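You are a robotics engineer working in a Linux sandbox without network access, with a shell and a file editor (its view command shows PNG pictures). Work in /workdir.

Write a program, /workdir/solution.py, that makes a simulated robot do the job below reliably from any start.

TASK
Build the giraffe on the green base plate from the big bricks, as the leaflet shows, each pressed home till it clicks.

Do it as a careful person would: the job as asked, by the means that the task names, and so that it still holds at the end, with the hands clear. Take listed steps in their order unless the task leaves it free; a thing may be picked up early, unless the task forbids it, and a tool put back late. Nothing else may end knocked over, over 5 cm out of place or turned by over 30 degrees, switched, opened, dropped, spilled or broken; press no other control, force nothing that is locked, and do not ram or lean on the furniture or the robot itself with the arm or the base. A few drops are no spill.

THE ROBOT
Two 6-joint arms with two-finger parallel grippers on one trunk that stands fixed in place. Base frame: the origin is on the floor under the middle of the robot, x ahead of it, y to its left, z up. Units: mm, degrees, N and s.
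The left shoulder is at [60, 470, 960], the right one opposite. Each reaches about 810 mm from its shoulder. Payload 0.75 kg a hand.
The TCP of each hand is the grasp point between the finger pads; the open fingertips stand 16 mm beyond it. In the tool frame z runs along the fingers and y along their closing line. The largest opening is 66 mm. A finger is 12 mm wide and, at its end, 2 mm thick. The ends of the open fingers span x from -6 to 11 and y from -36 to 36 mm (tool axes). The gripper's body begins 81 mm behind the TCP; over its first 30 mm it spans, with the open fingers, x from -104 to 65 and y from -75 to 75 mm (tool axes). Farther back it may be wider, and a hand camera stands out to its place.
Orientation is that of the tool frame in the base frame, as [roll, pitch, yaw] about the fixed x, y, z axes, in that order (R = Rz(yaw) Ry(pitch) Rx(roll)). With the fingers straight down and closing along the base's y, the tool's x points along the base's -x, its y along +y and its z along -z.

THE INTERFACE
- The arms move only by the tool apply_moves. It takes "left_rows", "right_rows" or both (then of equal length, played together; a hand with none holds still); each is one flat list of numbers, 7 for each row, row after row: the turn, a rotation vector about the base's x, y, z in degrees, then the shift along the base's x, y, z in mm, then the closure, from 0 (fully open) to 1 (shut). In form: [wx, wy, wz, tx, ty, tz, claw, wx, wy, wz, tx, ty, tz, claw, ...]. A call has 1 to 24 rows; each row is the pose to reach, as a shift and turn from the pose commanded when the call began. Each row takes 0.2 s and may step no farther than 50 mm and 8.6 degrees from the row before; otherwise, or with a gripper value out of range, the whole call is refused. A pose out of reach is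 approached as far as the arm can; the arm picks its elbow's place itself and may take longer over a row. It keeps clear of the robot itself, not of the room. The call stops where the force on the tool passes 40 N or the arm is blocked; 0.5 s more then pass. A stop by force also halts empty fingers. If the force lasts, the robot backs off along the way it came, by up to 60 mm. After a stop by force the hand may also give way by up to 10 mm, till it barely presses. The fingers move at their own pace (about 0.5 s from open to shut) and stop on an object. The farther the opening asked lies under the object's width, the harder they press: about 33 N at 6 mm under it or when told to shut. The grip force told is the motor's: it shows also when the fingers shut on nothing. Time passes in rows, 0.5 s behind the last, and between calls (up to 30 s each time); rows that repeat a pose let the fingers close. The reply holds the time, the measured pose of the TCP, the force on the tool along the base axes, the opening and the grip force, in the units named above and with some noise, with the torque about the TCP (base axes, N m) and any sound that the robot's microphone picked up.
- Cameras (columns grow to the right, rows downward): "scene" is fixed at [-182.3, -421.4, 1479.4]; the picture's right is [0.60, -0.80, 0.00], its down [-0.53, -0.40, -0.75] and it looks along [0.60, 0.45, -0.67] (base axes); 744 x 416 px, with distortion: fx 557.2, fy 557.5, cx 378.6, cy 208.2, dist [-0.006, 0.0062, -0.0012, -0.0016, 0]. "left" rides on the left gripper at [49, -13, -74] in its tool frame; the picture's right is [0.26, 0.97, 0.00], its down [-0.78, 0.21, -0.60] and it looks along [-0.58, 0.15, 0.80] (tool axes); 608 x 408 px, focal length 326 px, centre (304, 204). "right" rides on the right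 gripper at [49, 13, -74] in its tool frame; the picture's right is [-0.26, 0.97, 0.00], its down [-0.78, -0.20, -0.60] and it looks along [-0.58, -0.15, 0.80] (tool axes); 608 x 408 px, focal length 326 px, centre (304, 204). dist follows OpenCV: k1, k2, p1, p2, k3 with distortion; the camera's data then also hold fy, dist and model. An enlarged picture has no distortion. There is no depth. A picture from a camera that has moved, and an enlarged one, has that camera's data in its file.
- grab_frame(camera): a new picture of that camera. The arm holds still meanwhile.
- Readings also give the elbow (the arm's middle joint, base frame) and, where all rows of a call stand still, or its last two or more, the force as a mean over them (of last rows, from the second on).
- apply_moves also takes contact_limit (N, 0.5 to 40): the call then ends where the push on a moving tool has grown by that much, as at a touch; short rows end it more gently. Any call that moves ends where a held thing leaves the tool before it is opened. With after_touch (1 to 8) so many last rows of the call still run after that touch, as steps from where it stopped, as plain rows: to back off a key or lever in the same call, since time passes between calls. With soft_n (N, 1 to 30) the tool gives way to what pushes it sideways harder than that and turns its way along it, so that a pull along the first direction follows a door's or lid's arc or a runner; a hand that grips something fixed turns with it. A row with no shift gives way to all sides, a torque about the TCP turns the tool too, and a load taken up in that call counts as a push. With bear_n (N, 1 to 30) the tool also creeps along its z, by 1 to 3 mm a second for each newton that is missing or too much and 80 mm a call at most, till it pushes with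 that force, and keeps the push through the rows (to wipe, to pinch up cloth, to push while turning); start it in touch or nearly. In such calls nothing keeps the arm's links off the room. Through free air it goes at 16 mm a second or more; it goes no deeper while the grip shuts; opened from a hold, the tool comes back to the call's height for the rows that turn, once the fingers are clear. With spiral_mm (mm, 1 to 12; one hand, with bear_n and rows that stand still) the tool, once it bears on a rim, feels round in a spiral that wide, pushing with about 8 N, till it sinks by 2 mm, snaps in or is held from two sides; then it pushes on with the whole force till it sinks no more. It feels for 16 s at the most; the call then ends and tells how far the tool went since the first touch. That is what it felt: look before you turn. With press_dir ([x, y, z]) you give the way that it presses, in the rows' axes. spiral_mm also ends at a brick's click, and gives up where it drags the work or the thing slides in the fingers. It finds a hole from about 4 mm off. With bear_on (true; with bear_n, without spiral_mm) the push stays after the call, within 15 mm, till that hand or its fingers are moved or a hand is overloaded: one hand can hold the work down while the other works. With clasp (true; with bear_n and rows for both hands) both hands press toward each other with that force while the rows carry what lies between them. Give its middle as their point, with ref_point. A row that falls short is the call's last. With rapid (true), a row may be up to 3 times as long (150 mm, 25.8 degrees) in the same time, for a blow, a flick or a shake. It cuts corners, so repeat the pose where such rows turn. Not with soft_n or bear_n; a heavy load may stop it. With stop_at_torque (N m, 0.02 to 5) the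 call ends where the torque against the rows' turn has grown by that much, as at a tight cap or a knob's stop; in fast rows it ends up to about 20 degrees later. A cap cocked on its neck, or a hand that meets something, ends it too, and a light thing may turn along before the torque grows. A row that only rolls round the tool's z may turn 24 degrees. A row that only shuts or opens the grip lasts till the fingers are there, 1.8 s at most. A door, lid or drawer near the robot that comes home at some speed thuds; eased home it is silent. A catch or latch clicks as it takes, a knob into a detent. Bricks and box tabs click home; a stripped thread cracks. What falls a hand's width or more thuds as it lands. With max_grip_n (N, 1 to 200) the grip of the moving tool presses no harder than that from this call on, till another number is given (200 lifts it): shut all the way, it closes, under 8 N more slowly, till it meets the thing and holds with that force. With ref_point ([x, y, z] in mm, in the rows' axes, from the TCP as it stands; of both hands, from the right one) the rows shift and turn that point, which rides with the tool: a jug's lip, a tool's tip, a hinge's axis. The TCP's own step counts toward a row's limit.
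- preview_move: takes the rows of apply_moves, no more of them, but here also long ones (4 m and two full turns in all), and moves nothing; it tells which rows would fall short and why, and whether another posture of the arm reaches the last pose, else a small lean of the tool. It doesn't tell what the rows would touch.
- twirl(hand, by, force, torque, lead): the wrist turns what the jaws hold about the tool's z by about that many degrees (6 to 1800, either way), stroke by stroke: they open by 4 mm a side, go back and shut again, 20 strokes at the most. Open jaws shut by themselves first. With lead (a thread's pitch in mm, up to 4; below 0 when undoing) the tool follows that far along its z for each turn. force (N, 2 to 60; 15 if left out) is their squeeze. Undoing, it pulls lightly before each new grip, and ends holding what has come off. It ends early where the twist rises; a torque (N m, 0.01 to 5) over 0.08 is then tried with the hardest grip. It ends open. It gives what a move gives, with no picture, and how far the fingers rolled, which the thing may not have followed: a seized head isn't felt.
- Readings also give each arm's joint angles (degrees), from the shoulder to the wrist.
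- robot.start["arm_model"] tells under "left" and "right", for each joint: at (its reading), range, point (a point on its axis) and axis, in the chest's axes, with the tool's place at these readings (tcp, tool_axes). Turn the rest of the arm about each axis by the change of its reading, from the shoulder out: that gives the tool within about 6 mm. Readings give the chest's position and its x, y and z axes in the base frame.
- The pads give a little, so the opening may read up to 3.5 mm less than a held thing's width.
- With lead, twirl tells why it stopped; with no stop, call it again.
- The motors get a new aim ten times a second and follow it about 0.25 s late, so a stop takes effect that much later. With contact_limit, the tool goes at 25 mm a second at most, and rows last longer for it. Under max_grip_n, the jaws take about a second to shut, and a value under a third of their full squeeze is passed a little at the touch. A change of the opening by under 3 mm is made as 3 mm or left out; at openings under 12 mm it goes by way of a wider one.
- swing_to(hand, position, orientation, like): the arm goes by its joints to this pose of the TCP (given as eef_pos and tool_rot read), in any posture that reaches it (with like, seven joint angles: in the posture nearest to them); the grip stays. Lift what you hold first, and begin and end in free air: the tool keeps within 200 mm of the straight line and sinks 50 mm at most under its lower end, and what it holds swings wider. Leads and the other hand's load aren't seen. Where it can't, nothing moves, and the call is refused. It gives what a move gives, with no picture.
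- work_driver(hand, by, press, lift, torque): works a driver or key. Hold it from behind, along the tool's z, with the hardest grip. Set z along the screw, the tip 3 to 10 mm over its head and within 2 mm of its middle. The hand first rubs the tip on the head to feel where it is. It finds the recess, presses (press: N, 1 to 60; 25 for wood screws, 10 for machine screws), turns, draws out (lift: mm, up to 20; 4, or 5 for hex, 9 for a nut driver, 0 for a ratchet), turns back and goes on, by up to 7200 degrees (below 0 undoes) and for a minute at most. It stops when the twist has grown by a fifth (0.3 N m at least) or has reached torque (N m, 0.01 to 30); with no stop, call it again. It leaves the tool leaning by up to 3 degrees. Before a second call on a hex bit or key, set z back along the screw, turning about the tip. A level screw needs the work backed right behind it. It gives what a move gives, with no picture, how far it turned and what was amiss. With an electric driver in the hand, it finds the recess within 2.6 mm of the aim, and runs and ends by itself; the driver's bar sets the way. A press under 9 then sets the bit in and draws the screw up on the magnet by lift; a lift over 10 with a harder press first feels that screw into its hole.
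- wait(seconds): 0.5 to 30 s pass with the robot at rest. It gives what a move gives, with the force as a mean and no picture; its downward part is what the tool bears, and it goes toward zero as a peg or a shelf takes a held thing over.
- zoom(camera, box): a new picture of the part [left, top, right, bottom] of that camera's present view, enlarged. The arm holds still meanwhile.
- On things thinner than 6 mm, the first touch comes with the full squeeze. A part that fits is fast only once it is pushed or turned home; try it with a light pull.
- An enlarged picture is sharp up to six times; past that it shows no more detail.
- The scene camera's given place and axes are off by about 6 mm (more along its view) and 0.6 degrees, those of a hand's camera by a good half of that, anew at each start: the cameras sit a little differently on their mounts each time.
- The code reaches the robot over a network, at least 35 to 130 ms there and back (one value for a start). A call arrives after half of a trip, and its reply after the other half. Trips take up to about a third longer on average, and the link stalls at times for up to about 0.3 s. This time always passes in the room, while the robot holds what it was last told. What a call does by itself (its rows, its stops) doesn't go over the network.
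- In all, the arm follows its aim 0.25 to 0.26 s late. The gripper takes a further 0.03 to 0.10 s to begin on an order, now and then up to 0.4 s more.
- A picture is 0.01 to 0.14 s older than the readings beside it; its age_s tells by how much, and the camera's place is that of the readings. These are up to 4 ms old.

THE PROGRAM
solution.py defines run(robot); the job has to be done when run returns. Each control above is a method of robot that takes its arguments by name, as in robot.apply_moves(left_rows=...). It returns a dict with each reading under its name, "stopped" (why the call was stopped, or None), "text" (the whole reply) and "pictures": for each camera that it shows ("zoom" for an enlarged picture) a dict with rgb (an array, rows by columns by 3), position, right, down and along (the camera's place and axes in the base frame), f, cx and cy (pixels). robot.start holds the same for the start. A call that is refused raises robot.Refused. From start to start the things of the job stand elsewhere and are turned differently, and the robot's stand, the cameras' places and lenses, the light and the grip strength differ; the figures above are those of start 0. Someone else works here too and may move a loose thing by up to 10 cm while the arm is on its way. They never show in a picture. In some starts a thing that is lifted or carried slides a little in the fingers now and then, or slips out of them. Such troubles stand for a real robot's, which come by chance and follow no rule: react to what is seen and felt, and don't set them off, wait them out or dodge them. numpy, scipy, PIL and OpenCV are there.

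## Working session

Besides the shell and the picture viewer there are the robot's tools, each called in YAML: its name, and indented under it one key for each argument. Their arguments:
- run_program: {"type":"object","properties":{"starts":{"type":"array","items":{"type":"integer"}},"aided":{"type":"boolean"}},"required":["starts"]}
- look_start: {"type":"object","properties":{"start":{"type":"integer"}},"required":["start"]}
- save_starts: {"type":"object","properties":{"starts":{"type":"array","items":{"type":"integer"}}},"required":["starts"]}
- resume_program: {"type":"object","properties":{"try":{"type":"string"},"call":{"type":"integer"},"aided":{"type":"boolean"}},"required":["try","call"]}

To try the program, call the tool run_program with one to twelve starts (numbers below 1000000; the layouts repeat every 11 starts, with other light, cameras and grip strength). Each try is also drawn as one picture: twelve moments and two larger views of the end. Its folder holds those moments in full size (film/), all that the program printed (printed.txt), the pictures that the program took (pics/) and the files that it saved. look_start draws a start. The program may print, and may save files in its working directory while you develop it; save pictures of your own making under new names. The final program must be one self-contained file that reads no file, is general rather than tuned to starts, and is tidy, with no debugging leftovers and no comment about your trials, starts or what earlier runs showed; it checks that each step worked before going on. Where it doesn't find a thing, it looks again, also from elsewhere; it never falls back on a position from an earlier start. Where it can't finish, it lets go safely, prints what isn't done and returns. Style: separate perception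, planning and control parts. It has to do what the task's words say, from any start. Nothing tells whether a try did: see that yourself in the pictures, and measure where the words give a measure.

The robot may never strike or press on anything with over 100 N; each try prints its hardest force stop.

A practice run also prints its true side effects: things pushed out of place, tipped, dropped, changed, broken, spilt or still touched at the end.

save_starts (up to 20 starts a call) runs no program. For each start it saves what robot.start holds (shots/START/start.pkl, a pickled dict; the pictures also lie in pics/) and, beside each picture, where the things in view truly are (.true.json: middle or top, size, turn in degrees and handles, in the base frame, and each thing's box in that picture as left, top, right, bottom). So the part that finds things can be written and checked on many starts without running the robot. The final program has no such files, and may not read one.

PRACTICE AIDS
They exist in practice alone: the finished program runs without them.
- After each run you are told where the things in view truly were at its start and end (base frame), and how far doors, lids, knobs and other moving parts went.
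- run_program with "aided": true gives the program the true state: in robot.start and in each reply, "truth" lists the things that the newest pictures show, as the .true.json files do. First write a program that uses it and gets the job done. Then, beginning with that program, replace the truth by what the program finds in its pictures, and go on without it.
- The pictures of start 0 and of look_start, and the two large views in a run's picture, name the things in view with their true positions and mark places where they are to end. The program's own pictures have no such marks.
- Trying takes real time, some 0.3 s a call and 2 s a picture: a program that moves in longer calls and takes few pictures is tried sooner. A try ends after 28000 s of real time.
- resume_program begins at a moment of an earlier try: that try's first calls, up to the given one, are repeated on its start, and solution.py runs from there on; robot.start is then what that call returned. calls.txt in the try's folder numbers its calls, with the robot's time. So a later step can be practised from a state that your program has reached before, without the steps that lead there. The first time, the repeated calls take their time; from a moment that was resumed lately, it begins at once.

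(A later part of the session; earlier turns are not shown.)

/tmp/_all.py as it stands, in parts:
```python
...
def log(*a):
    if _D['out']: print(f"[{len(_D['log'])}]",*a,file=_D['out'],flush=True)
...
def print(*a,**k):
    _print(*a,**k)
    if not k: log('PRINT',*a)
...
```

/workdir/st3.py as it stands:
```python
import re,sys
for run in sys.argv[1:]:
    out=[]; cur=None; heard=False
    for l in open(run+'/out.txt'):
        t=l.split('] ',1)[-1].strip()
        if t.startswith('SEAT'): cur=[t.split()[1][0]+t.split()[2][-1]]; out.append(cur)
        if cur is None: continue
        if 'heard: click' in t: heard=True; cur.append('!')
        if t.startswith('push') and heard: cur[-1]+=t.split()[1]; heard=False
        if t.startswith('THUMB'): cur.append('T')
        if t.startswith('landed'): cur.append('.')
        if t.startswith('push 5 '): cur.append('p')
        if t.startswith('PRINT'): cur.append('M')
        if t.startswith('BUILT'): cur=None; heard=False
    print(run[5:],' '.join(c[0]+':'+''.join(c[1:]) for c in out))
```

run_program:
  starts: [33,34,35,36,37,38,39,40,41,42,43]
  aided: true

```text
start 33: the program ran to its end; ended at 653 s after 494 calls; force stops 0; side effects: none; picture: runs/023_start33/film.png
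truly, at the start (base frame, mm): green base plate middle [291.0, 4.0, 735.0], turned 171.0 degrees; brown two-by-two brick middle [409.0, 267.0, 742.0], turned -54.0 degrees; brown two-by-two brick middle [429.0, -48.0, 742.0], turned -115.0 degrees; yellow two-by-two brick middle [512.0, -45.0, 742.0], turned 98.0 degrees; yellow two-by-two brick middle [293.0, 111.0, 742.0], turned -122.0 degrees; yellow two-by-six brick middle [506.0, 256.0, 742.0], turned 76.0 degrees; orange two-by-two sloped brick middle [286.0, -103.0, 742.0], turned -68.0 degrees; orange two-by-two brick middle [411.0, 152.0, 742.0], turned -65.0 degrees; yellow two-by-two brick middle [491.0, -198.0, 742.0], turned 54.0 degrees; orange two-by-two brick middle [312.0, -170.0, 742.0], turned 69.0 degrees; yellow two-by-three brick middle [419.0, 31.0, 742.0], turned -167.0 degrees; brown two-by-two building plate middle [253.0, 265.0, 735.0], turned 81.0 degrees; electric cross screwdriver middle [368.0, 389.0, 889.0], turned 0.0 degrees; way bar (green end pushed in: it drives in; red: o middle [368.0, 384.0, 838.0], slid to 5.0 (shut -5.0, open 5.0); cross screwdriver middle [451.0, 390.0, 831.0], turned 0.0 degrees; electric cross screwdriver shaft middle [368.0, 390.0, 785.0], turned to -0.0 degrees (shut 0.0, open 360.0)
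truly, at the end (base frame, mm): green base plate middle [289.0, 3.0, 735.0], turned 170.0 degrees; brown two-by-two brick middle [257.0, 9.0, 748.0], turned -100.0 degrees; brown two-by-two brick middle [320.0, -3.0, 748.0], turned 170.0 degrees; yellow two-by-two brick middle [320.0, -2.0, 825.0], turned 170.0 degrees; yellow two-by-two brick middle [257.0, 9.0, 767.0], turned 80.0 degrees; yellow two-by-six brick middle [289.0, 3.0, 787.0], turned 170.0 degrees; orange two-by-two sloped brick middle [257.0, 9.0, 806.0], turned 170.0 degrees; orange two-by-two brick middle [320.0, -3.0, 844.0], turned 170.0 degrees; yellow two-by-two brick middle [320.0, -2.0, 767.0], turned -10.0 degrees; orange two-by-two brick middle [320.0, -2.0, 806.0], turned -10.0 degrees; yellow two-by-three brick middle [328.0, -4.0, 863.0], turned 170.0 degrees; brown two-by-two building plate middle [320.0, -3.0, 876.0], turned 170.0 degrees; electric cross screwdriver middle [368.0, 389.0, 889.0], turned 0.0 degrees; way bar (green end pushed in: it drives in; red: o middle [368.0, 384.0, 838.0], slid to 5.0 (shut -5.0, open 5.0); cross screwdriver middle [451.0, 390.0, 831.0], turned 0.0 degrees; electric cross screwdriver shaft middle [368.0, 390.0, 785.0], turned to -0.0 degrees (shut 0.0, open 360.0)
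truly, parts that move: way bar (green end pushed in: it drives in; red: o slides from -5 (shut) to 5 (open) mm: 5 at the start, 5 to 5 on the way, 5 at the end; electric cross screwdriver shaft turns from 0 (shut) to 360 (open) degrees: -0 at the start, -0 to -0 on the way, -0 at the end
Step 2: the brown 2x2 brick lies oddly in the fingers; trying again.
The giraffe is built.

start 34: the program ran to its end; ended at 722 s after 528 calls; force stops 0; side effects: none; picture: runs/023_start34/film.png
truly, at the start (base frame, mm): green base plate middle [294.0, 68.0, 735.0], turned 32.0 degrees; brown two-by-two brick middle [479.0, 140.0, 742.0], turned -58.0 degrees; brown two-by-two brick middle [344.0, -156.0, 742.0], turned -91.0 degrees; yellow two-by-two brick middle [463.0, -109.0, 742.0], turned 77.0 degrees; yellow two-by-two brick middle [402.0, 213.0, 742.0], turned -99.0 degrees; yellow two-by-six brick middle [461.0, 239.0, 742.0], turned 84.0 degrees; orange two-by-two sloped brick middle [440.0, 8.0, 742.0], turned -69.0 degrees; orange two-by-two brick middle [413.0, 138.0, 742.0], turned -101.0 degrees; yellow two-by-two brick middle [494.0, -204.0, 742.0], turned 111.0 degrees; orange two-by-two brick middle [525.0, -120.0, 742.0], turned 76.0 degrees; yellow two-by-three brick middle [525.0, -38.0, 742.0], turned 108.0 degrees; brown two-by-two building plate middle [398.0, 277.0, 735.0], turned 55.0 degrees; electric cross screwdriver middle [368.0, 389.0, 889.0], turned 0.0 degrees; way bar (green end pushed in: it drives in; red: o middle [368.0, 384.0, 838.0], slid to 5.0 (shut -5.0, open 5.0); cross screwdriver middle [451.0, 390.0, 831.0], turned 0.0 degrees; electric cross screwdriver shaft middle [368.0, 390.0, 785.0],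 turned to -0.0 degrees (shut 0.0, open 360.0)
truly, at the end (base frame, mm): green base plate middle [290.0, 76.0, 735.0], turned 32.0 degrees; brown two-by-two brick middle [263.0, 59.0, 748.0], turned 122.0 degrees; yellow two-by-two brick middle [263.0, 59.0, 767.0], turned -148.0 degrees; yellow two-by-six brick middle [290.0, 76.0, 787.0], turned -148.0 degrees; orange two-by-two sloped brick middle [262.0, 59.0, 806.0], turned -148.0 degrees; orange two-by-two brick middle [317.0, 93.0, 806.0], turned -58.0 degrees; yellow two-by-two brick middle [317.0, 93.0, 825.0], turned 32.0 degrees; orange two-by-two brick middle [317.0, 93.0, 844.0], turned 32.0 degrees; yellow two-by-three brick middle [324.0, 97.0, 863.0], turned -148.0 degrees; brown two-by-two building plate middle [317.0, 93.0, 876.0], turned -148.0 degrees; electric cross screwdriver middle [368.0, 389.0, 889.0], turned 0.0 degrees; way bar (green end pushed in: it drives in; red: o middle [368.0, 384.0, 838.0], slid to 5.0 (shut -5.0, open 5.0); cross screwdriver middle [451.0, 390.0, 831.0], turned 0.0 degrees; tool block middle [410.0, 390.0, 765.0], turned 0.0 degrees; flower badge middle [260.0, 485.0, 736.0], turned -90.0 degrees; fittings block middle [420.0, 485.0, 742.0], turned -90.0 degrees
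truly, parts that move: way bar (green end pushed in: it drives in; red: o slides from -5 (shut) to 5 (open) mm: 5 at the start, 5 to 5 on the way, 5 at the end; electric cross screwdriver shaft turns from 0 (shut) to 360 (open) degrees: -0 at the start, -0 to -0 on the way, -0 at the end
The giraffe is built.

start 35: the program ran to its end; ended at 710 s after 537 calls; force stops 0; side effects: none; picture: runs/023_start35/film.png
truly, at the start (base frame, mm): green base plate middle [406.0, 101.0, 735.0], turned 126.0 degrees; brown two-by-two brick middle [453.0, 344.0, 742.0], turned -89.0 degrees; brown two-by-two brick middle [387.0, -23.0, 742.0], turned -51.0 degrees; yellow two-by-two brick middle [556.0, -47.0, 742.0], turned 111.0 degrees; yellow two-by-two brick middle [563.0, 134.0, 742.0], turned -88.0 degrees; yellow two-by-six brick middle [547.0, 280.0, 742.0], turned 118.0 degrees; orange two-by-two sloped brick middle [408.0, -85.0, 742.0], turned -82.0 degrees; orange two-by-two brick middle [366.0, 246.0, 742.0], turned -70.0 degrees; yellow two-by-two brick middle [572.0, -114.0, 742.0], turned 66.0 degrees; orange two-by-two brick middle [424.0, -138.0, 742.0], turned 75.0 degrees; yellow two-by-three brick middle [533.0, 17.0, 742.0], turned 45.0 degrees; brown two-by-two building plate middle [459.0, 242.0, 735.0], turned 119.0 degrees; electric cross screwdriver middle [418.0, 439.0, 889.0], turned 0.0 degrees; way bar (green end pushed in: it drives in; red: o middle [418.0, 434.0, 838.0], slid to 5.0 (shut -5.0, open 5.0); cross screwdriver middle [501.0, 440.0, 831.0], turned 0.0 degrees; electric cross screwdriver shaft middle [418.0, 440.0, 785.0], turned to -0.0 degrees (shut 0.0, open 360.0)
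truly, at the end (base frame, mm): green base plate middle [403.0, 108.0, 735.0], turned 126.0 degrees; brown two-by-two brick middle [384.0, 134.0, 748.0], turned -54.0 degrees; brown two-by-two brick middle [422.0, 82.0, 748.0], turned -144.0 degrees; yellow two-by-two brick middle [422.0, 82.0, 767.0], turned -144.0 degrees; yellow two-by-two brick middle [384.0, 134.0, 767.0], turned 36.0 degrees; yellow two-by-six brick middle [403.0, 108.0, 787.0], turned 126.0 degrees; orange two-by-two sloped brick middle [384.0, 134.0, 806.0], turned 126.0 degrees; orange two-by-two brick middle [422.0, 82.0, 806.0], turned -54.0 degrees; yellow two-by-two brick middle [422.0, 82.0, 825.0], turned 126.0 degrees; orange two-by-two brick middle [422.0, 82.0, 844.0], turned -54.0 degrees; yellow two-by-three brick middle [426.0, 76.0, 863.0], turned 126.0 degrees; brown two-by-two building plate middle [422.0, 82.0, 876.0], turned 36.0 degrees; electric cross screwdriver middle [418.0, 439.0, 889.0], turned 0.0 degrees; way bar (green end pushed in: it drives in; red: o middle [418.0, 434.0, 838.0], slid to 5.0 (shut -5.0, open 5.0); cross screwdriver middle [501.0, 440.0, 831.0], turned 0.0 degrees; electric cross screwdriver shaft middle [418.0, 440.0, 785.0], turned to -0.0 degrees (shut 0.0, open 360.0)
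truly, parts that move: way bar (green end pushed in: it drives in; red: o slides from -5 (shut) to 5 (open) mm: 5 at the start, 5 to 5 on the way, 5 at the end; electric cross screwdriver shaft turns from 0 (shut) to 360 (open) degrees: -0 at the start, -0 to -0 on the way, -0 at the end
The giraffe is built.

start 36: the program ran to its end; ended at 721 s after 557 calls; force stops 0; side effects: none; picture: runs/023_start36/film.png
truly, at the start (base frame, mm): green base plate middle [423.0, 33.0, 735.0], turned 77.0 degrees; brown two-by-two brick middle [466.0, 295.0, 742.0], turned -69.0 degrees; brown two-by-two brick middle [317.0, -20.0, 742.0], turned -89.0 degrees; yellow two-by-two brick middle [557.0, -89.0, 742.0], turned 98.0 degrees; yellow two-by-two brick middle [548.0, 129.0, 742.0], turned -88.0 degrees; yellow two-by-six brick middle [536.0, 244.0, 742.0], turned 79.0 degrees; orange two-by-two sloped brick middle [324.0, -85.0, 742.0], turned -90.0 degrees; orange two-by-two brick middle [399.0, 150.0, 742.0], turned -110.0 degrees; yellow two-by-two brick middle [585.0, -147.0, 742.0], turned 119.0 degrees; orange two-by-two brick middle [484.0, -185.0, 742.0], turned 111.0 degrees; yellow two-by-three brick middle [551.0, 42.0, 742.0], turned -82.0 degrees; brown two-by-two building plate middle [474.0, 213.0, 735.0], turned 120.0 degrees; electric cross screwdriver middle [418.0, 389.0, 889.0], turned 0.0 degrees; way bar (green end pushed in: it drives in; red: o middle [418.0, 384.0, 838.0], slid to 5.0 (shut -5.0, open 5.0); cross screwdriver middle [501.0, 390.0, 831.0], turned 0.0 degrees; electric cross screwdriver shaft middle [418.0, 390.0, 785.0], turned to -0.0 degrees (shut 0.0, open 360.0)
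truly, at the end (base frame, mm): green base plate middle [415.0, 51.0, 735.0], turned 77.0 degrees; brown two-by-two brick middle [422.0, 82.0, 748.0], turned -13.0 degrees; brown two-by-two brick middle [408.0, 19.0, 748.0], turned -103.0 degrees; yellow two-by-two brick middle [422.0, 82.0, 767.0], turned 167.0 degrees; yellow two-by-two brick middle [408.0, 19.0, 767.0], turned 77.0 degrees; yellow two-by-six brick middle [415.0, 51.0, 786.0], turned 77.0 degrees; orange two-by-two sloped brick middle [408.0, 19.0, 806.0], turned -103.0 degrees; orange two-by-two brick middle [422.0, 82.0, 806.0], turned -103.0 degrees; yellow two-by-two brick middle [422.0, 82.0, 825.0], turned 167.0 degrees; orange two-by-two brick middle [422.0, 82.0, 844.0], turned -13.0 degrees; yellow two-by-three brick middle [424.0, 89.0, 863.0], turned -103.0 degrees; brown two-by-two building plate middle [422.0, 82.0, 876.0], turned -13.0 degrees; electric cross screwdriver middle [418.0, 389.0, 889.0], turned 0.0 degrees; way bar (green end pushed in: it drives in; red: o middle [418.0, 384.0, 838.0], slid to 5.0 (shut -5.0, open 5.0); cross screwdriver middle [501.0, 390.0, 831.0], turned 0.0 degrees; electric cross screwdriver shaft middle [418.0, 390.0, 785.0], turned to -0.0 degrees (shut 0.0, open 360.0)
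truly, parts that move: way bar (green end pushed in: it drives in; red: o slides from -5 (shut) to 5 (open) mm: 5 at the start, 5 to 5 on the way, 5 at the end; electric cross screwdriver shaft turns from 0 (shut) to 360 (open) degrees: -0 at the start, -0 to -0 on the way, -0 at the end
Step 6: a pose is out of reach; trying again.
The giraffe is built.

start 37: the program ran to its end; ended at 700 s after 523 calls; force stops 0; side effects: none; picture: runs/023_start37/film.png
truly, at the start (base frame, mm): green base plate middle [440.0, 115.0, 735.0], turned -80.0 degrees; brown two-by-two brick middle [513.0, 343.0, 742.0], turned -114.0 degrees; brown two-by-two brick middle [318.0, 51.0, 742.0], turned -109.0 degrees; yellow two-by-two brick middle [546.0, -9.0, 742.0], turned 79.0 degrees; yellow two-by-two brick middle [376.0, 232.0, 742.0], turned -72.0 degrees; yellow two-by-six brick middle [562.0, 235.0, 742.0], turned 103.0 degrees; orange two-by-two sloped brick middle [446.0, -46.0, 742.0], turned -72.0 degrees; orange two-by-two brick middle [490.0, 219.0, 742.0], turned -99.0 degrees; yellow two-by-two brick middle [509.0, -107.0, 742.0], turned 83.0 degrees; orange two-by-two brick middle [558.0, 57.0, 742.0], turned 109.0 degrees; yellow two-by-three brick middle [287.0, 151.0, 742.0], turned 4.0 degrees; brown two-by-two building plate middle [288.0, 290.0, 735.0], turned 103.0 degrees; electric cross screwdriver middle [418.0, 489.0, 889.0], turned 0.0 degrees; cross screwdriver middle [501.0, 490.0, 831.0], turned 0.0 degrees; electric cross screwdriver shaft middle [417.0, 490.0, 785.0], turned to -0.0 degrees (shut 0.0, open 360.0); tool block middle [460.0, 490.0, 765.0], turned 0.0 degrees
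truly, at the end (base frame, mm): green base plate middle [438.0, 121.0, 735.0], turned -80.0 degrees; brown two-by-two brick middle [432.0, 153.0, 748.0], turned -80.0 degrees; brown two-by-two brick middle [443.0, 90.0, 748.0], turned 100.0 degrees; yellow two-by-two brick middle [443.0, 90.0, 825.0], turned 10.0 degrees; yellow two-by-two brick middle [432.0, 153.0, 767.0], turned -170.0 degrees; yellow two-by-six brick middle [438.0, 121.0, 786.0], turned -80.0 degrees; orange two-by-two sloped brick middle [432.0, 153.0, 806.0], turned 100.0 degrees; orange two-by-two brick middle [443.0, 90.0, 806.0], turned 100.0 degrees; yellow two-by-two brick middle [443.0, 90.0, 767.0], turned -170.0 degrees; orange two-by-two brick middle [443.0, 90.0, 844.0], turned -170.0 degrees; yellow two-by-three brick middle [445.0, 82.0, 863.0], turned -80.0 degrees; brown two-by-two building plate middle [443.0, 89.0, 876.0], turned 10.0 degrees; electric cross screwdriver middle [418.0, 489.0, 889.0], turned 0.0 degrees; cross screwdriver middle [501.0, 490.0, 831.0], turned 0.0 degrees
truly, parts that move: electric cross screwdriver shaft turns from 0 (shut) to 360 (open) degrees: -0 at the start, -0 to -0 on the way, -0 at the end; way bar (green end pushed in: it drives in; red: o slides from -5 (shut) to 5 (open) mm: 5 at the start, 5 to 5 on the way, 5 at the end
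The giraffe is built.

start 38: the program ran to its end; ended at 1 s after 2 calls; force stops 0; side effects: none; picture: runs/023_start38/film.png
truly, at the start (base frame, mm): green base plate middle [520.0, -41.0, 735.0], turned -43.0 degrees; brown two-by-two brick middle [531.0, 232.0, 742.0], turned -52.0 degrees; brown two-by-two brick middle [385.0, -59.0, 742.0], turned -57.0 degrees; yellow two-by-two brick middle [560.0, -156.0, 742.0], turned 98.0 degrees; yellow two-by-two brick middle [498.0, 97.0, 742.0], turned -59.0 degrees; yellow two-by-six brick middle [576.0, 128.0, 742.0], turned 96.0 degrees; orange two-by-two sloped brick middle [502.0, -174.0, 742.0], turned -97.0 degrees; orange two-by-two brick middle [355.0, 7.0, 742.0], turned -53.0 degrees; yellow two-by-two brick middle [559.0, -248.0, 742.0], turned 87.0 degrees; orange two-by-two brick middle [444.0, -161.0, 742.0], turned 82.0 degrees; yellow two-by-three brick middle [360.0, -199.0, 742.0], turned 78.0 degrees; brown two-by-two building plate middle [435.0, 172.0, 735.0], turned 111.0 degrees; electric cross screwdriver middle [468.0, 339.0, 889.0], turned 0.0 degrees; way bar (green end pushed in: it drives in; red: o middle [468.0, 334.0, 838.0], slid to 5.0 (shut -5.0, open 5.0); electric cross screwdriver shaft middle [468.0, 340.0, 785.0], turned to -0.0 degrees (shut 0.0, open 360.0); cross screwdriver middle [551.0, 340.0, 831.0], turned 0.0 degrees
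truly, at the end (base frame, mm): green base plate middle [520.0, -41.0, 735.0], turned -43.0 degrees; brown two-by-two brick middle [531.0, 232.0, 742.0], turned -52.0 degrees; brown two-by-two brick middle [385.0, -59.0, 742.0], turned -57.0 degrees; yellow two-by-two brick middle [560.0, -156.0, 742.0], turned 98.0 degrees; yellow two-by-two brick middle [498.0, 97.0, 742.0], turned -59.0 degrees; yellow two-by-six brick middle [576.0, 128.0, 742.0], turned 96.0 degrees; orange two-by-two sloped brick middle [502.0, -174.0, 742.0], turned -97.0 degrees; orange two-by-two brick middle [355.0, 7.0, 742.0], turned -53.0 degrees; yellow two-by-two brick middle [559.0, -248.0, 742.0], turned 87.0 degrees; orange two-by-two brick middle [444.0, -161.0, 742.0], turned 82.0 degrees; yellow two-by-three brick middle [360.0, -199.0, 742.0], turned 78.0 degrees; brown two-by-two building plate middle [435.0, 172.0, 735.0], turned 111.0 degrees; electric cross screwdriver middle [468.0, 339.0, 889.0], turned 0.0 degrees; way bar (green end pushed in: it drives in; red: o middle [468.0, 334.0, 838.0], slid to 5.0 (shut -5.0, open 5.0); electric cross screwdriver shaft middle [468.0, 340.0, 785.0], turned to -0.0 degrees (shut 0.0, open 360.0); cross screwdriver middle [551.0, 340.0, 831.0], turned 0.0 degrees
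truly, parts that move: way bar (green end pushed in: it drives in; red: o slides from -5 (shut) to 5 (open) mm: 5 at the start, 5 to 5 on the way, 5 at the end; electric cross screwdriver shaft turns from 0 (shut) to 360 (open) degrees: -0 at the start, -0 to -0 on the way, -0 at the end
Not finished: swing_to was refused: it found no way there; nothing moved. Still to be put on: brown 2x2 brick, brown 2x2 brick, yellow 2x2 brick, yellow 2x2 brick, yellow 2x6 brick, orange sloped brick, orange 2x2 brick, yellow 2x2 brick, orange 2x2 brick, yellow 2x3 brick, brown 2x2 plate.

start 39: the program ran to its end; ended at 627 s after 481 calls; force stops 0; side effects: none; picture: runs/023_start39/film.png
truly, at the start (base frame, mm): green base plate middle [402.0, 198.0, 735.0], turned -175.0 degrees; brown two-by-two brick middle [319.0, 311.0, 742.0], turned -81.0 degrees; brown two-by-two brick middle [526.0, 53.0, 742.0], turned -84.0 degrees; yellow two-by-two brick middle [452.0, 108.0, 742.0], turned 83.0 degrees; yellow two-by-two brick middle [584.0, 195.0, 742.0], turned -89.0 degrees; yellow two-by-six brick middle [513.0, 249.0, 742.0], turned 82.0 degrees; orange two-by-two sloped brick middle [444.0, 20.0, 742.0], turned -126.0 degrees; orange two-by-two brick middle [291.0, 216.0, 742.0], turned -84.0 degrees; yellow two-by-two brick middle [389.0, -86.0, 742.0], turned 117.0 degrees; orange two-by-two brick middle [539.0, -33.0, 742.0], turned 73.0 degrees; yellow two-by-three brick middle [368.0, 112.0, 742.0], turned -2.0 degrees; brown two-by-two building plate middle [506.0, 359.0, 735.0], turned 98.0 degrees; electric cross screwdriver middle [418.0, 489.0, 889.0], turned 0.0 degrees; way bar (green end pushed in: it drives in; red: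 o middle [418.0, 484.0, 838.0], slid to 5.0 (shut -5.0, open 5.0); cross screwdriver middle [501.0, 490.0, 831.0], turned 0.0 degrees; electric cross screwdriver shaft middle [417.0, 490.0, 785.0], turned to -0.0 degrees (shut 0.0, open 360.0)
truly, at the end (base frame, mm): green base plate middle [391.0, 204.0, 735.0], turned -176.0 degrees; brown two-by-two brick middle [359.0, 202.0, 748.0], turned 94.0 degrees; brown two-by-two brick middle [423.0, 207.0, 748.0], turned -176.0 degrees; yellow two-by-two brick middle [359.0, 202.0, 767.0], turned 4.0 degrees; yellow two-by-two brick middle [423.0, 207.0, 767.0], turned -86.0 degrees; yellow two-by-six brick middle [391.0, 204.0, 787.0], turned 4.0 degrees; orange two-by-two sloped brick middle [359.0, 202.0, 806.0], turned -176.0 degrees; orange two-by-two brick middle [423.0, 207.0, 806.0], turned -86.0 degrees; yellow two-by-two brick middle [423.0, 207.0, 825.0], turned 94.0 degrees; orange two-by-two brick middle [423.0, 207.0, 844.0], turned 94.0 degrees; yellow two-by-three brick middle [431.0, 208.0, 863.0], turned 4.0 degrees; brown two-by-two building plate middle [423.0, 207.0, 876.0], turned -86.0 degrees; electric cross screwdriver middle [418.0, 489.0, 889.0], turned 0.0 degrees; cross screwdriver middle [501.0, 490.0, 831.0], turned 0.0 degrees; tool block middle [460.0, 490.0, 765.0], turned 0.0 degrees
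truly, parts that move: way bar (green end pushed in: it drives in; red: o slides from -5 (shut) to 5 (open) mm: 5 at the start, 5 to 5 on the way, 5 at the end; electric cross screwdriver shaft turns from 0 (shut) to 360 (open) degrees: -0 at the start, -0 to -0 on the way, -0 at the end
The giraffe is built.

start 40: the program ran to its end; ended at 718 s after 553 calls; force stops 0; side effects: none; picture: runs/023_start40/film.png
truly, at the start (base frame, mm): green base plate middle [459.0, 70.0, 735.0], turned 60.0 degrees; brown two-by-two brick middle [461.0, 321.0, 742.0], turned -91.0 degrees; brown two-by-two brick middle [357.0, -83.0, 742.0], turned -88.0 degrees; yellow two-by-two brick middle [541.0, -52.0, 742.0], turned 89.0 degrees; yellow two-by-two brick middle [481.0, 222.0, 742.0], turned -110.0 degrees; yellow two-by-six brick middle [548.0, 250.0, 742.0], turned 88.0 degrees; orange two-by-two sloped brick middle [430.0, -62.0, 742.0], turned -120.0 degrees; orange two-by-two brick middle [303.0, 206.0, 742.0], turned -102.0 degrees; yellow two-by-two brick middle [536.0, -114.0, 742.0], turned 77.0 degrees; orange two-by-two brick middle [351.0, 6.0, 742.0], turned 108.0 degrees; yellow two-by-three brick middle [308.0, 130.0, 742.0], turned -28.0 degrees; brown two-by-two building plate middle [343.0, 310.0, 735.0], turned 83.0 degrees; electric cross screwdriver middle [418.0, 439.0, 889.0], turned 0.0 degrees; way bar (green end pushed in: it drives in; red: o middle [418.0, 434.0, 838.0], slid to 5.0 (shut -5.0, open 5.0); cross screwdriver middle [501.0, 440.0, 831.0], turned 0.0 degrees; electric cross screwdriver shaft middle [418.0, 440.0, 785.0], turned to -0.0 degrees (shut 0.0, open 360.0)
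truly, at the end (base frame, mm): green base plate middle [456.0, 71.0, 735.0], turned 62.0 degrees; brown two-by-two brick middle [440.0, 42.0, 748.0], turned -28.0 degrees; brown two-by-two brick middle [471.0, 99.0, 748.0], turned 152.0 degrees; yellow two-by-two brick middle [471.0, 99.0, 767.0], turned 152.0 degrees; yellow two-by-two brick middle [440.0, 42.0, 767.0], turned 152.0 degrees; yellow two-by-six brick middle [456.0, 71.0, 786.0], turned 62.0 degrees; orange two-by-two sloped brick middle [440.0, 42.0, 806.0], turned -118.0 degrees; orange two-by-two brick middle [471.0, 99.0, 806.0], turned 152.0 degrees; yellow two-by-two brick middle [471.0, 99.0, 825.0], turned 61.0 degrees; orange two-by-two brick middle [471.0, 99.0, 844.0], turned 62.0 degrees; yellow two-by-three brick middle [475.0, 106.0, 863.0], turned 61.0 degrees; brown two-by-two building plate middle [471.0, 99.0, 876.0], turned 62.0 degrees; electric cross screwdriver middle [418.0, 439.0, 889.0], turned 0.0 degrees; way bar (green end pushed in: it drives in; red: o middle [418.0, 434.0, 838.0], slid to 5.0 (shut -5.0, open 5.0); cross screwdriver middle [501.0, 440.0, 831.0], turned 0.0 degrees; electric cross screwdriver shaft middle [418.0, 440.0, 785.0], turned to -0.0 degrees (shut 0.0, open 360.0)
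truly, parts that move: way bar (green end pushed in: it drives in; red: o slides from -5 (shut) to 5 (open) mm: 5 at the start, 5 to 5 on the way, 5 at the end; electric cross screwdriver shaft turns from 0 (shut) to 360 (open) degrees: -0 at the start, -0 to -0 on the way, -0 at the end
The giraffe is built.

start 41: the program ran to its end; ended at 660 s after 483 calls; force stops 0; side effects: none; picture: runs/023_start41/film.png
truly, at the start (base frame, mm): green base plate middle [450.0, 157.0, 735.0], turned -30.0 degrees; brown two-by-two brick middle [453.0, 394.0, 742.0], turned -88.0 degrees; brown two-by-two brick middle [371.0, 46.0, 742.0], turned -101.0 degrees; yellow two-by-two brick middle [622.0, 70.0, 742.0], turned 70.0 degrees; yellow two-by-two brick middle [452.0, 287.0, 742.0], turned -90.0 degrees; yellow two-by-six brick middle [538.0, 341.0, 742.0], turned 56.0 degrees; orange two-by-two sloped brick middle [579.0, 126.0, 742.0], turned -96.0 degrees; orange two-by-two brick middle [332.0, 268.0, 742.0], turned -66.0 degrees; yellow two-by-two brick middle [522.0, -58.0, 742.0], turned 72.0 degrees; orange two-by-two brick middle [458.0, -99.0, 742.0], turned 81.0 degrees; yellow two-by-three brick middle [641.0, -46.0, 742.0], turned 162.0 degrees; brown two-by-two building plate middle [376.0, 397.0, 735.0], turned 105.0 degrees; electric cross screwdriver middle [418.0, 489.0, 889.0], turned 0.0 degrees; way bar (green end pushed in: it drives in; red: o middle [418.0, 484.0, 838.0], slid to 5.0 (shut -5.0, open 5.0); cross screwdriver middle [501.0, 490.0, 831.0], turned 0.0 degrees; electric cross screwdriver shaft middle [418.0, 490.0, 785.0], turned to -0.0 degrees (shut 0.0, open 360.0)
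truly, at the end (base frame, mm): green base plate middle [446.0, 158.0, 735.0], turned -29.0 degrees; brown two-by-two brick middle [418.0, 173.0, 748.0], turned -29.0 degrees; brown two-by-two brick middle [474.0, 142.0, 748.0], turned -119.0 degrees; yellow two-by-two brick middle [474.0, 142.0, 767.0], turned -119.0 degrees; yellow two-by-two brick middle [418.0, 173.0, 767.0], turned -119.0 degrees; yellow two-by-six brick middle [446.0, 158.0, 787.0], turned 151.0 degrees; orange two-by-two sloped brick middle [418.0, 173.0, 806.0], turned 151.0 degrees; orange two-by-two brick middle [474.0, 142.0, 806.0], turned -119.0 degrees; yellow two-by-two brick middle [474.0, 142.0, 825.0], turned 61.0 degrees; orange two-by-two brick middle [474.0, 142.0, 844.0], turned -29.0 degrees; yellow two-by-three brick middle [481.0, 138.0, 863.0], turned -29.0 degrees; brown two-by-two building plate middle [474.0, 142.0, 876.0], turned 151.0 degrees; electric cross screwdriver middle [418.0, 489.0, 889.0], turned 0.0 degrees; way bar (green end pushed in: it drives in; red: o middle [418.0, 484.0, 838.0], slid to 5.0 (shut -5.0, open 5.0); cross screwdriver middle [501.0, 490.0, 831.0], turned 0.0 degrees; tool block middle [460.0, 490.0, 765.0], turned 0.0 degrees
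truly, parts that move: way bar (green end pushed in: it drives in; red: o slides from -5 (shut) to 5 (open) mm: 5 at the start, 5 to 5 on the way, 5 at the end; electric cross screwdriver shaft turns from 0 (shut) to 360 (open) degrees: -0 at the start, -0 to -0 on the way, -0 at the end
The giraffe is built.

start 42: the program ran to its end; ended at 726 s after 528 calls; force stops 0; side effects: none; picture: runs/023_start42/film.png
truly, at the start (base frame, mm): green base plate middle [457.0, 28.0, 735.0], turned -111.0 degrees; brown two-by-two brick middle [443.0, 253.0, 742.0], turned -58.0 degrees; brown two-by-two brick middle [324.0, -45.0, 742.0], turned -89.0 degrees; yellow two-by-two brick middle [485.0, -102.0, 742.0], turned 69.0 degrees; yellow two-by-two brick middle [330.0, 113.0, 742.0], turned -65.0 degrees; yellow two-by-six brick middle [539.0, 185.0, 742.0], turned 119.0 degrees; orange two-by-two sloped brick middle [433.0, -95.0, 742.0], turned -90.0 degrees; orange two-by-two brick middle [255.0, 103.0, 742.0], turned -73.0 degrees; yellow two-by-two brick middle [574.0, -54.0, 742.0], turned 59.0 degrees; orange two-by-two brick middle [391.0, -158.0, 742.0], turned 117.0 degrees; yellow two-by-three brick middle [562.0, -130.0, 742.0], turned 47.0 degrees; brown two-by-two building plate middle [362.0, 193.0, 735.0], turned 117.0 degrees; electric cross screwdriver middle [368.0, 389.0, 889.0], turned 0.0 degrees; way bar (green end pushed in: it drives in; red: o middle [368.0, 384.0, 838.0], slid to 5.0 (shut -5.0, open 5.0); cross screwdriver middle [451.0, 390.0, 831.0], turned 0.0 degrees; electric cross screwdriver shaft middle [367.0, 390.0, 785.0], turned to -0.0 degrees (shut 0.0, open 360.0)
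truly, at the end (base frame, mm): green base plate middle [441.0, 128.0, 735.0], turned -122.0 degrees; brown two-by-two brick middle [458.0, 155.0, 748.0], turned -32.0 degrees; brown two-by-two brick middle [425.0, 100.0, 748.0], turned -122.0 degrees; yellow two-by-two brick middle [458.0, 155.0, 767.0], turned -32.0 degrees; yellow two-by-two brick middle [425.0, 100.0, 767.0], turned -122.0 degrees; yellow two-by-six brick middle [441.0, 128.0, 787.0], turned 58.0 degrees; orange two-by-two sloped brick middle [425.0, 101.0, 806.0], turned -122.0 degrees; orange two-by-two brick middle [458.0, 155.0, 806.0], turned -122.0 degrees; yellow two-by-two brick middle [458.0, 155.0, 825.0], turned 58.0 degrees; orange two-by-two brick middle [458.0, 155.0, 844.0], turned -31.0 degrees; yellow two-by-three brick middle [462.0, 162.0, 863.0], turned 59.0 degrees; brown two-by-two building plate middle [458.0, 155.0, 876.0], turned 59.0 degrees; electric cross screwdriver middle [368.0, 389.0, 889.0], turned 0.0 degrees; way bar (green end pushed in: it drives in; red: o middle [368.0, 384.0, 838.0], slid to 5.0 (shut -5.0, open 5.0); cross screwdriver middle [451.0, 390.0, 831.0], turned 0.0 degrees; electric cross screwdriver shaft middle [367.0, 390.0, 785.0], turned to -0.0 degrees (shut 0.0, open 360.0)
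truly, parts that move: way bar (green end pushed in: it drives in; red: o slides from -5 (shut) to 5 (open) mm: 5 at the start, 5 to 5 on the way, 5 at the end; electric cross screwdriver shaft turns from 0 (shut) to 360 (open) degrees: -0 at the start, -0 to -0 on the way, -0 at the end
The giraffe is built.

start 43: the program ran to its end; ended at 752 s after 543 calls; force stops 0; side effects: none; picture: runs/023_start43/film.png
truly, at the start (base frame, mm): green base plate middle [440.0, 30.0, 735.0], turned 3.0 degrees; brown two-by-two brick middle [279.0, 177.0, 742.0], turned -59.0 degrees; brown two-by-two brick middle [294.0, -55.0, 742.0], turned -95.0 degrees; yellow two-by-two brick middle [511.0, -70.0, 742.0], turned 90.0 degrees; yellow two-by-two brick middle [439.0, 163.0, 742.0], turned -78.0 degrees; yellow two-by-six brick middle [530.0, 196.0, 742.0], turned 72.0 degrees; orange two-by-two sloped brick middle [422.0, -85.0, 742.0], turned -77.0 degrees; orange two-by-two brick middle [346.0, 166.0, 742.0], turned -70.0 degrees; yellow two-by-two brick middle [485.0, -195.0, 742.0], turned 80.0 degrees; orange two-by-two brick middle [346.0, -129.0, 742.0], turned 125.0 degrees; yellow two-by-three brick middle [283.0, -162.0, 742.0], turned 174.0 degrees; brown two-by-two building plate middle [413.0, 281.0, 735.0], turned 80.0 degrees; electric cross screwdriver middle [368.0, 389.0, 889.0], turned 0.0 degrees; way bar (green end pushed in: it drives in; red: o middle [368.0, 384.0, 838.0], slid to 5.0 (shut -5.0, open 5.0); cross screwdriver middle [451.0, 390.0, 831.0], turned 0.0 degrees; electric cross screwdriver shaft middle [368.0, 390.0, 785.0], turned to -0.0 degrees (shut 0.0, open 360.0)
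truly, at the end (base frame, mm): green base plate middle [419.0, 50.0, 735.0], turned 4.0 degrees; brown two-by-two brick middle [388.0, 48.0, 748.0], turned -176.0 degrees; yellow two-by-two brick middle [451.0, 52.0, 825.0], turned 4.0 degrees; yellow two-by-two brick middle [388.0, 48.0, 767.0], turned -176.0 degrees; yellow two-by-six brick middle [420.0, 50.0, 787.0], turned -176.0 degrees; orange two-by-two sloped brick middle [388.0, 48.0, 806.0], turned -176.0 degrees; orange two-by-two brick middle [451.0, 52.0, 806.0], turned -86.0 degrees; orange two-by-two brick middle [451.0, 52.0, 844.0], turned 4.0 degrees; yellow two-by-three brick middle [459.0, 53.0, 863.0], turned -176.0 degrees; brown two-by-two building plate middle [451.0, 52.0, 876.0], turned -176.0 degrees; electric cross screwdriver middle [368.0, 389.0, 889.0], turned 0.0 degrees; way bar (green end pushed in: it drives in; red: o middle [368.0, 384.0, 838.0], slid to 5.0 (shut -5.0, open 5.0); cross screwdriver middle [451.0, 390.0, 831.0], turned 0.0 degrees; tool block middle [410.0, 390.0, 765.0], turned 0.0 degrees; pivot pin middle [445.0, 485.0, 754.0], turned -90.0 degrees; fittings block middle [420.0, 485.0, 742.0], turned -90.0 degrees
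truly, parts that move: way bar (green end pushed in: it drives in; red: o slides from -5 (shut) to 5 (open) mm: 5 at the start, 5 to 5 on the way, 5 at the end; electric cross screwdriver shaft turns from 0 (shut) to 360 (open) degrees: -0 at the start, -0 to -0 on the way, -0 at the end
The giraffe is built.
```

```bash
cd /workdir && python st3.py runs/023_* ; cat runs/023_start38/calls.txt | cut -c1-400; python - <<'E'
import pickle
S,L=pickle.load(open('/workdir/runs/023_start38/log.pkl','rb'))
print({k:v for k,v in S.items() if k.startswith(('left','right','chest'))})
E
grep -h "SEARCH\|gone\|FALLEN\|RAKE" runs/023_*/out.txt | cut -c1-100 | wc -l; grep -c "SEARCH" runs/023_*/out.txt; grep "gone\|FALLEN\|RAKE\|!!" runs/023_*/out.txt | grep -v click | cut -c1-170
```

```text
023_start33 b2:.p!10 b2:.M b2:.p!10 y2:.p!10 y2:.p!28 y6:.p!24 od:.p!28 o2:.p!10 y2:..p!10 o2:..!5p y3:.p!24 b2:...p!10
023_start34 b2:.p!24 b2:..p!24 y2:.!5p y2:.p!10 y6:..p!24 od:.p!28 o2:.p!10 y2:.p!15 o2:.p!28 y3:.p!15 b2:.....p!10
023_start35 b2:.p!15 b2:.p!20 y2:...p!10 y2:.p.p!10 y6:.p!20 od:.p!10 o2:.p!15 y2:.p!24 o2:.p!10 y3:.p!28 b2:.p!15
023_start36 b2:.p!20 b2:.p!24 y2:.!5p y2:.p!10 y6:.p! od:.M od:..!5p o2:.p!10 y2:.p!10 o2:..p!10 y3:.p!10 b2:.p!15
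023_start37 b2:...p!24 b2:..p!24 y2:.p!24 y2:.p!10 y6:.p!24 od:.p!10 o2:...p!24 y2:.p!10 o2:...p!10 y3:.p!15 b2:.p!10
023_start38 
023_start39 b2:.p!15 b2:....p!15 y2:.p!10 y2:.p!20 y6:.p!20 od:.p!15 o2:.p!15 y2:.p!10 o2:.p.p!24 y3:.p!10 b2:.p!20
023_start40 b2:..p!10 b2:....p!10 y2:..p!10 y2:..p!10 y6:.p!20 od:.p!15 o2:.p!10 y2:.p!10 o2:......p!10 y3:..p!24 b2:..p!15
023_start41 b2:.p!15 b2:.p!24 y2:.p!10 y2:.p!10 y6:.p!20 od:.p!10 o2:.p!20 y2:.p!15 o2:.p!15 y3:.p!24 b2:.p!15
023_start42 b2:...p!10 b2:.p!10 y2:.p!10 y2:..p!15 y6:.p!15 od:.p!28 o2:.p!24 y2:.p!20 o2:.p!10 y3:.p!10 b2:.p!20
023_start43 b2:.p!10 b2:.p!20 y2:.!5p y2:..p!15 y6:..p!20 od:.p!10 o2:...p!20 y2:.p!10 o2:....p!10 y3:..p!20 b2:.p!10
1 0.9 s apply_moves
{'left_eef_pos': [351.0, 31.6, 1009.9], 'left_tool_rot': [178.8, -0.8, 179.7], 'left_ft_force': [-0.3, 0.6, -0.1], 'left_torque': [-0.03, 0.01, -0.04], 'left_finger_gap': 66.0, 'left_grasp_force': 0.0, 'left_joint angles': [56.4, 39.4, 0.0, 39.9, 0.0, 102.1, 56.1], 'left_elbow': [190.9, 273.0, 1154.0], 'right_eef_pos': [400.9, -265.0, 1055.5], 'right_tool_rot': [-179.3, -1.0, -179.8], 'right_ft_force': [-0.1, 0.3, -0.5], 'right_torque': [-0.02, -0.01, 0.02], 'right_finger_gap': 66.0, 'right_grasp_force': 0.0, 'right_joint angles': [31.1, 8.3, 0.0, 80.4, -0.1, 92.6, 30.8], 'right_elbow': [148.0, -416.9, 1248.0], 'chest position': [0.1, -0.1, 960.0], 'chest axes': [[1.0, 0.0, 0.0], [0.0, 1.0, 0.0], [0.0, 0.0, 1.0]]}
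39
runs/023_start33/out.txt:9
runs/023_start34/out.txt:1
runs/023_start35/out.txt:3
runs/023_start36/out.txt:4
runs/023_start37/out.txt:2
runs/023_start38/out.txt:0
runs/023_start39/out.txt:0
runs/023_start40/out.txt:1
runs/023_start41/out.txt:0
runs/023_start42/out.txt:2
runs/023_start43/out.txt:1
runs/023_start33/out.txt:[55] gone yellow 2x2 brick [518.13 -36.83]
runs/023_start33/out.txt:[130] gone brown 2x2 brick [409.13 268.31]
runs/023_start35/out.txt:[108] gone brown 2x2 brick [395.01 -21.11]
runs/023_start36/out.txt:[59] gone orange 2x2 brick [393.36 140.81]
runs/023_start36/out.txt:[117] RAKE green base plate left [396.82  49.5  749.48] [-10.15  12.36  -0.  ] lean 0
runs/023_start40/out.txt:[238] gone yellow 2x2 brick [304.44  60.35]
runs/023_start41/out.txt:[57] gone orange 2x2 brick [ 453.77 -108.89]
runs/023_start41/out.txt:[57] gone yellow 2x2 brick [518.03 -68.91]
runs/023_start41/out.txt:[57] gone yellow 2x3 brick [637.71 -58.67]
runs/023_start41/out.txt:[74] RAKE orange sloped brick left [579.47 119.55 763.98] [-10.51  28.1   -0.  ] lean 15
runs/023_start41/out.txt:[89] RAKE yellow 2x3 brick right [633.35 -62.16 764.08] [-22.13  20.25  -0.  ] lean 40
runs/023_start41/out.txt:[102] RAKE yellow 2x3 brick right [619.23 -46.95 764.26] [-54.55   7.01  -0.  ] lean 40
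runs/023_start42/out.txt:[54] gone yellow 2x2 brick [333.29 112.63]
runs/023_start42/out.txt:[101] RAKE green base plate left [433.46  48.49 748.7 ] [-26.56  29.91  -0.  ] lean 0
runs/023_start42/out.txt:[110] gone green base plate [429.19  54.05]
runs/023_start43/out.txt:[90] RAKE green base plate left [420.3   61.56 748.58] [-15.67  18.18  -0.  ] lean 0
```

```bash
cd /workdir && grep -B14 -A6 "PRINT Step" runs/023_start33/out.txt | cut -c1-160; echo; grep -B8 -A12 "PRINT Step" runs/023_start36/out.txt | cut -c1-160
```

```text
[160]   gap 30.3 32.8
[162]   in hand 0.85 [ 3.08  0.01 23.89] moved [-0.59 -0.03  0.14 -0.09 -0.3  -0.02]
[162] SEAT brown 2x2 brick right 90.0
[162]   route right 0.0
[164]   in hand 0.69 [ 3.13  0.19 23.88] moved [ 0.05  0.18 -0.   -0.5   0.23 -0.04]
[164]   offset? 18 [0.66 0.69 0.7 ] 0.0
[164]   base 0.73 s 0.5 [291.51   5.07  -9.18]
[164]   off [ 6.07  2.07 28.47  0.38 -0.47  0.12]
[165]    at [ 3.52 -0.35  3.82  0.33 -0.04 -0.27] landing [ 2.77 -1.69]
[166]    at [ 1.02 -0.32  2.14  0.37  0.61 -0.47] landing [ 0.6  -1.07]
[167]    at [0.03 0.32 2.19 0.53 0.84 0.01] landing [-0.4  -0.45]
[168]    at [ 0.32  0.93  1.48  0.77  0.77 -0.01] landing [0.03 0.4 ]
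[169]    at [0.32 0.72 1.18 0.74 0.8  0.03] landing [0.08 0.3 ]
[170]    landed [ 0.15 -0.77 -0.3   0.31  0.84  0.13] [-3.2, -3.9, 4.4]
[171] PRINT Step 2: the brown 2x2 brick lies oddly in the fingers; trying again.
[174] SET DOWN brown 2x2 brick [400.56 -51.77   0.  ] 0 lean 1
[174]   route right 0.0
[176]   in hand 0.85 [ 3.04  0.04 23.88] moved [-0.09 -0.15 -0.01  0.58 -0.26  0.11]
[178]   down miss [ 1.32  2.38  1.13  0.58 -0.44  0.02]
[181] PICK brown 2x2 brick right [402.06 -49.15] cost 0 lean 0 
[181]   route right 0.0

[314]    at [ 0.04 -1.98 -0.09 -0.75  0.19 -0.15] landing [ 0.04 -1.98]
[315]    at [ 0.5  -0.25 -0.5  -0.16  0.19 -0.22] landing [ 0.5  -0.25]
[316]    at [ 0.14 -1.14 -0.47 -0.36  0.33 -0.24] landing [ 0.14 -1.14]
[317]    landed [ 0.6  -0.48 -0.71  0.02  0.15 -0.28] [3.5, 4.9, 9.5]
[318]   in hand 0.76 [ 4.49 -0.28 23.18] moved [ 0.04 -0.08 -0.26  0.17 -0.63  0.07]
[318]   offset? 18 [0.69 0.71 0.71] 0.0
[318]   base 0.82 s 0.5 [416.11  47.02  76.78]
[318]   off [-1.53 -0.04  4.26 -0.13 -0.64 -0.53]
[318] PRINT Step 6: a pose is out of reach; trying again.
[321] SET DOWN orange sloped brick [324.36 -41.46   0.  ] 0 lean 0
[321]   route right 45.0
[323]   in hand 0.86 [ 4.5  -0.36 23.4 ] moved [ 0.01 -0.08  0.22 -0.15  0.25 -0.21]
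[325]   down miss [ 0.82 -1.86  0.77  0.08  0.03 -0.11]
[328] PICK orange sloped brick left [325.17 -43.28] cost 0 lean 0 
[328]   route right 110.0
[329]   route left 0.0
[331]   offset? 2 [0.75 0.81] 0.0
[331]   tracked orange sloped brick True 0.83 0.4 [325.24 -44.63  28.27] err [ 1.24 -4.63] 0.3
[331]   route left 0.0
[333]   offset? 2 [0.76 0.84] 0.0
[333]   tracked orange sloped brick True 0.85 0.5 [324.75 -44.56  28.32] err [ 0.75 -4.56] 0.3
```

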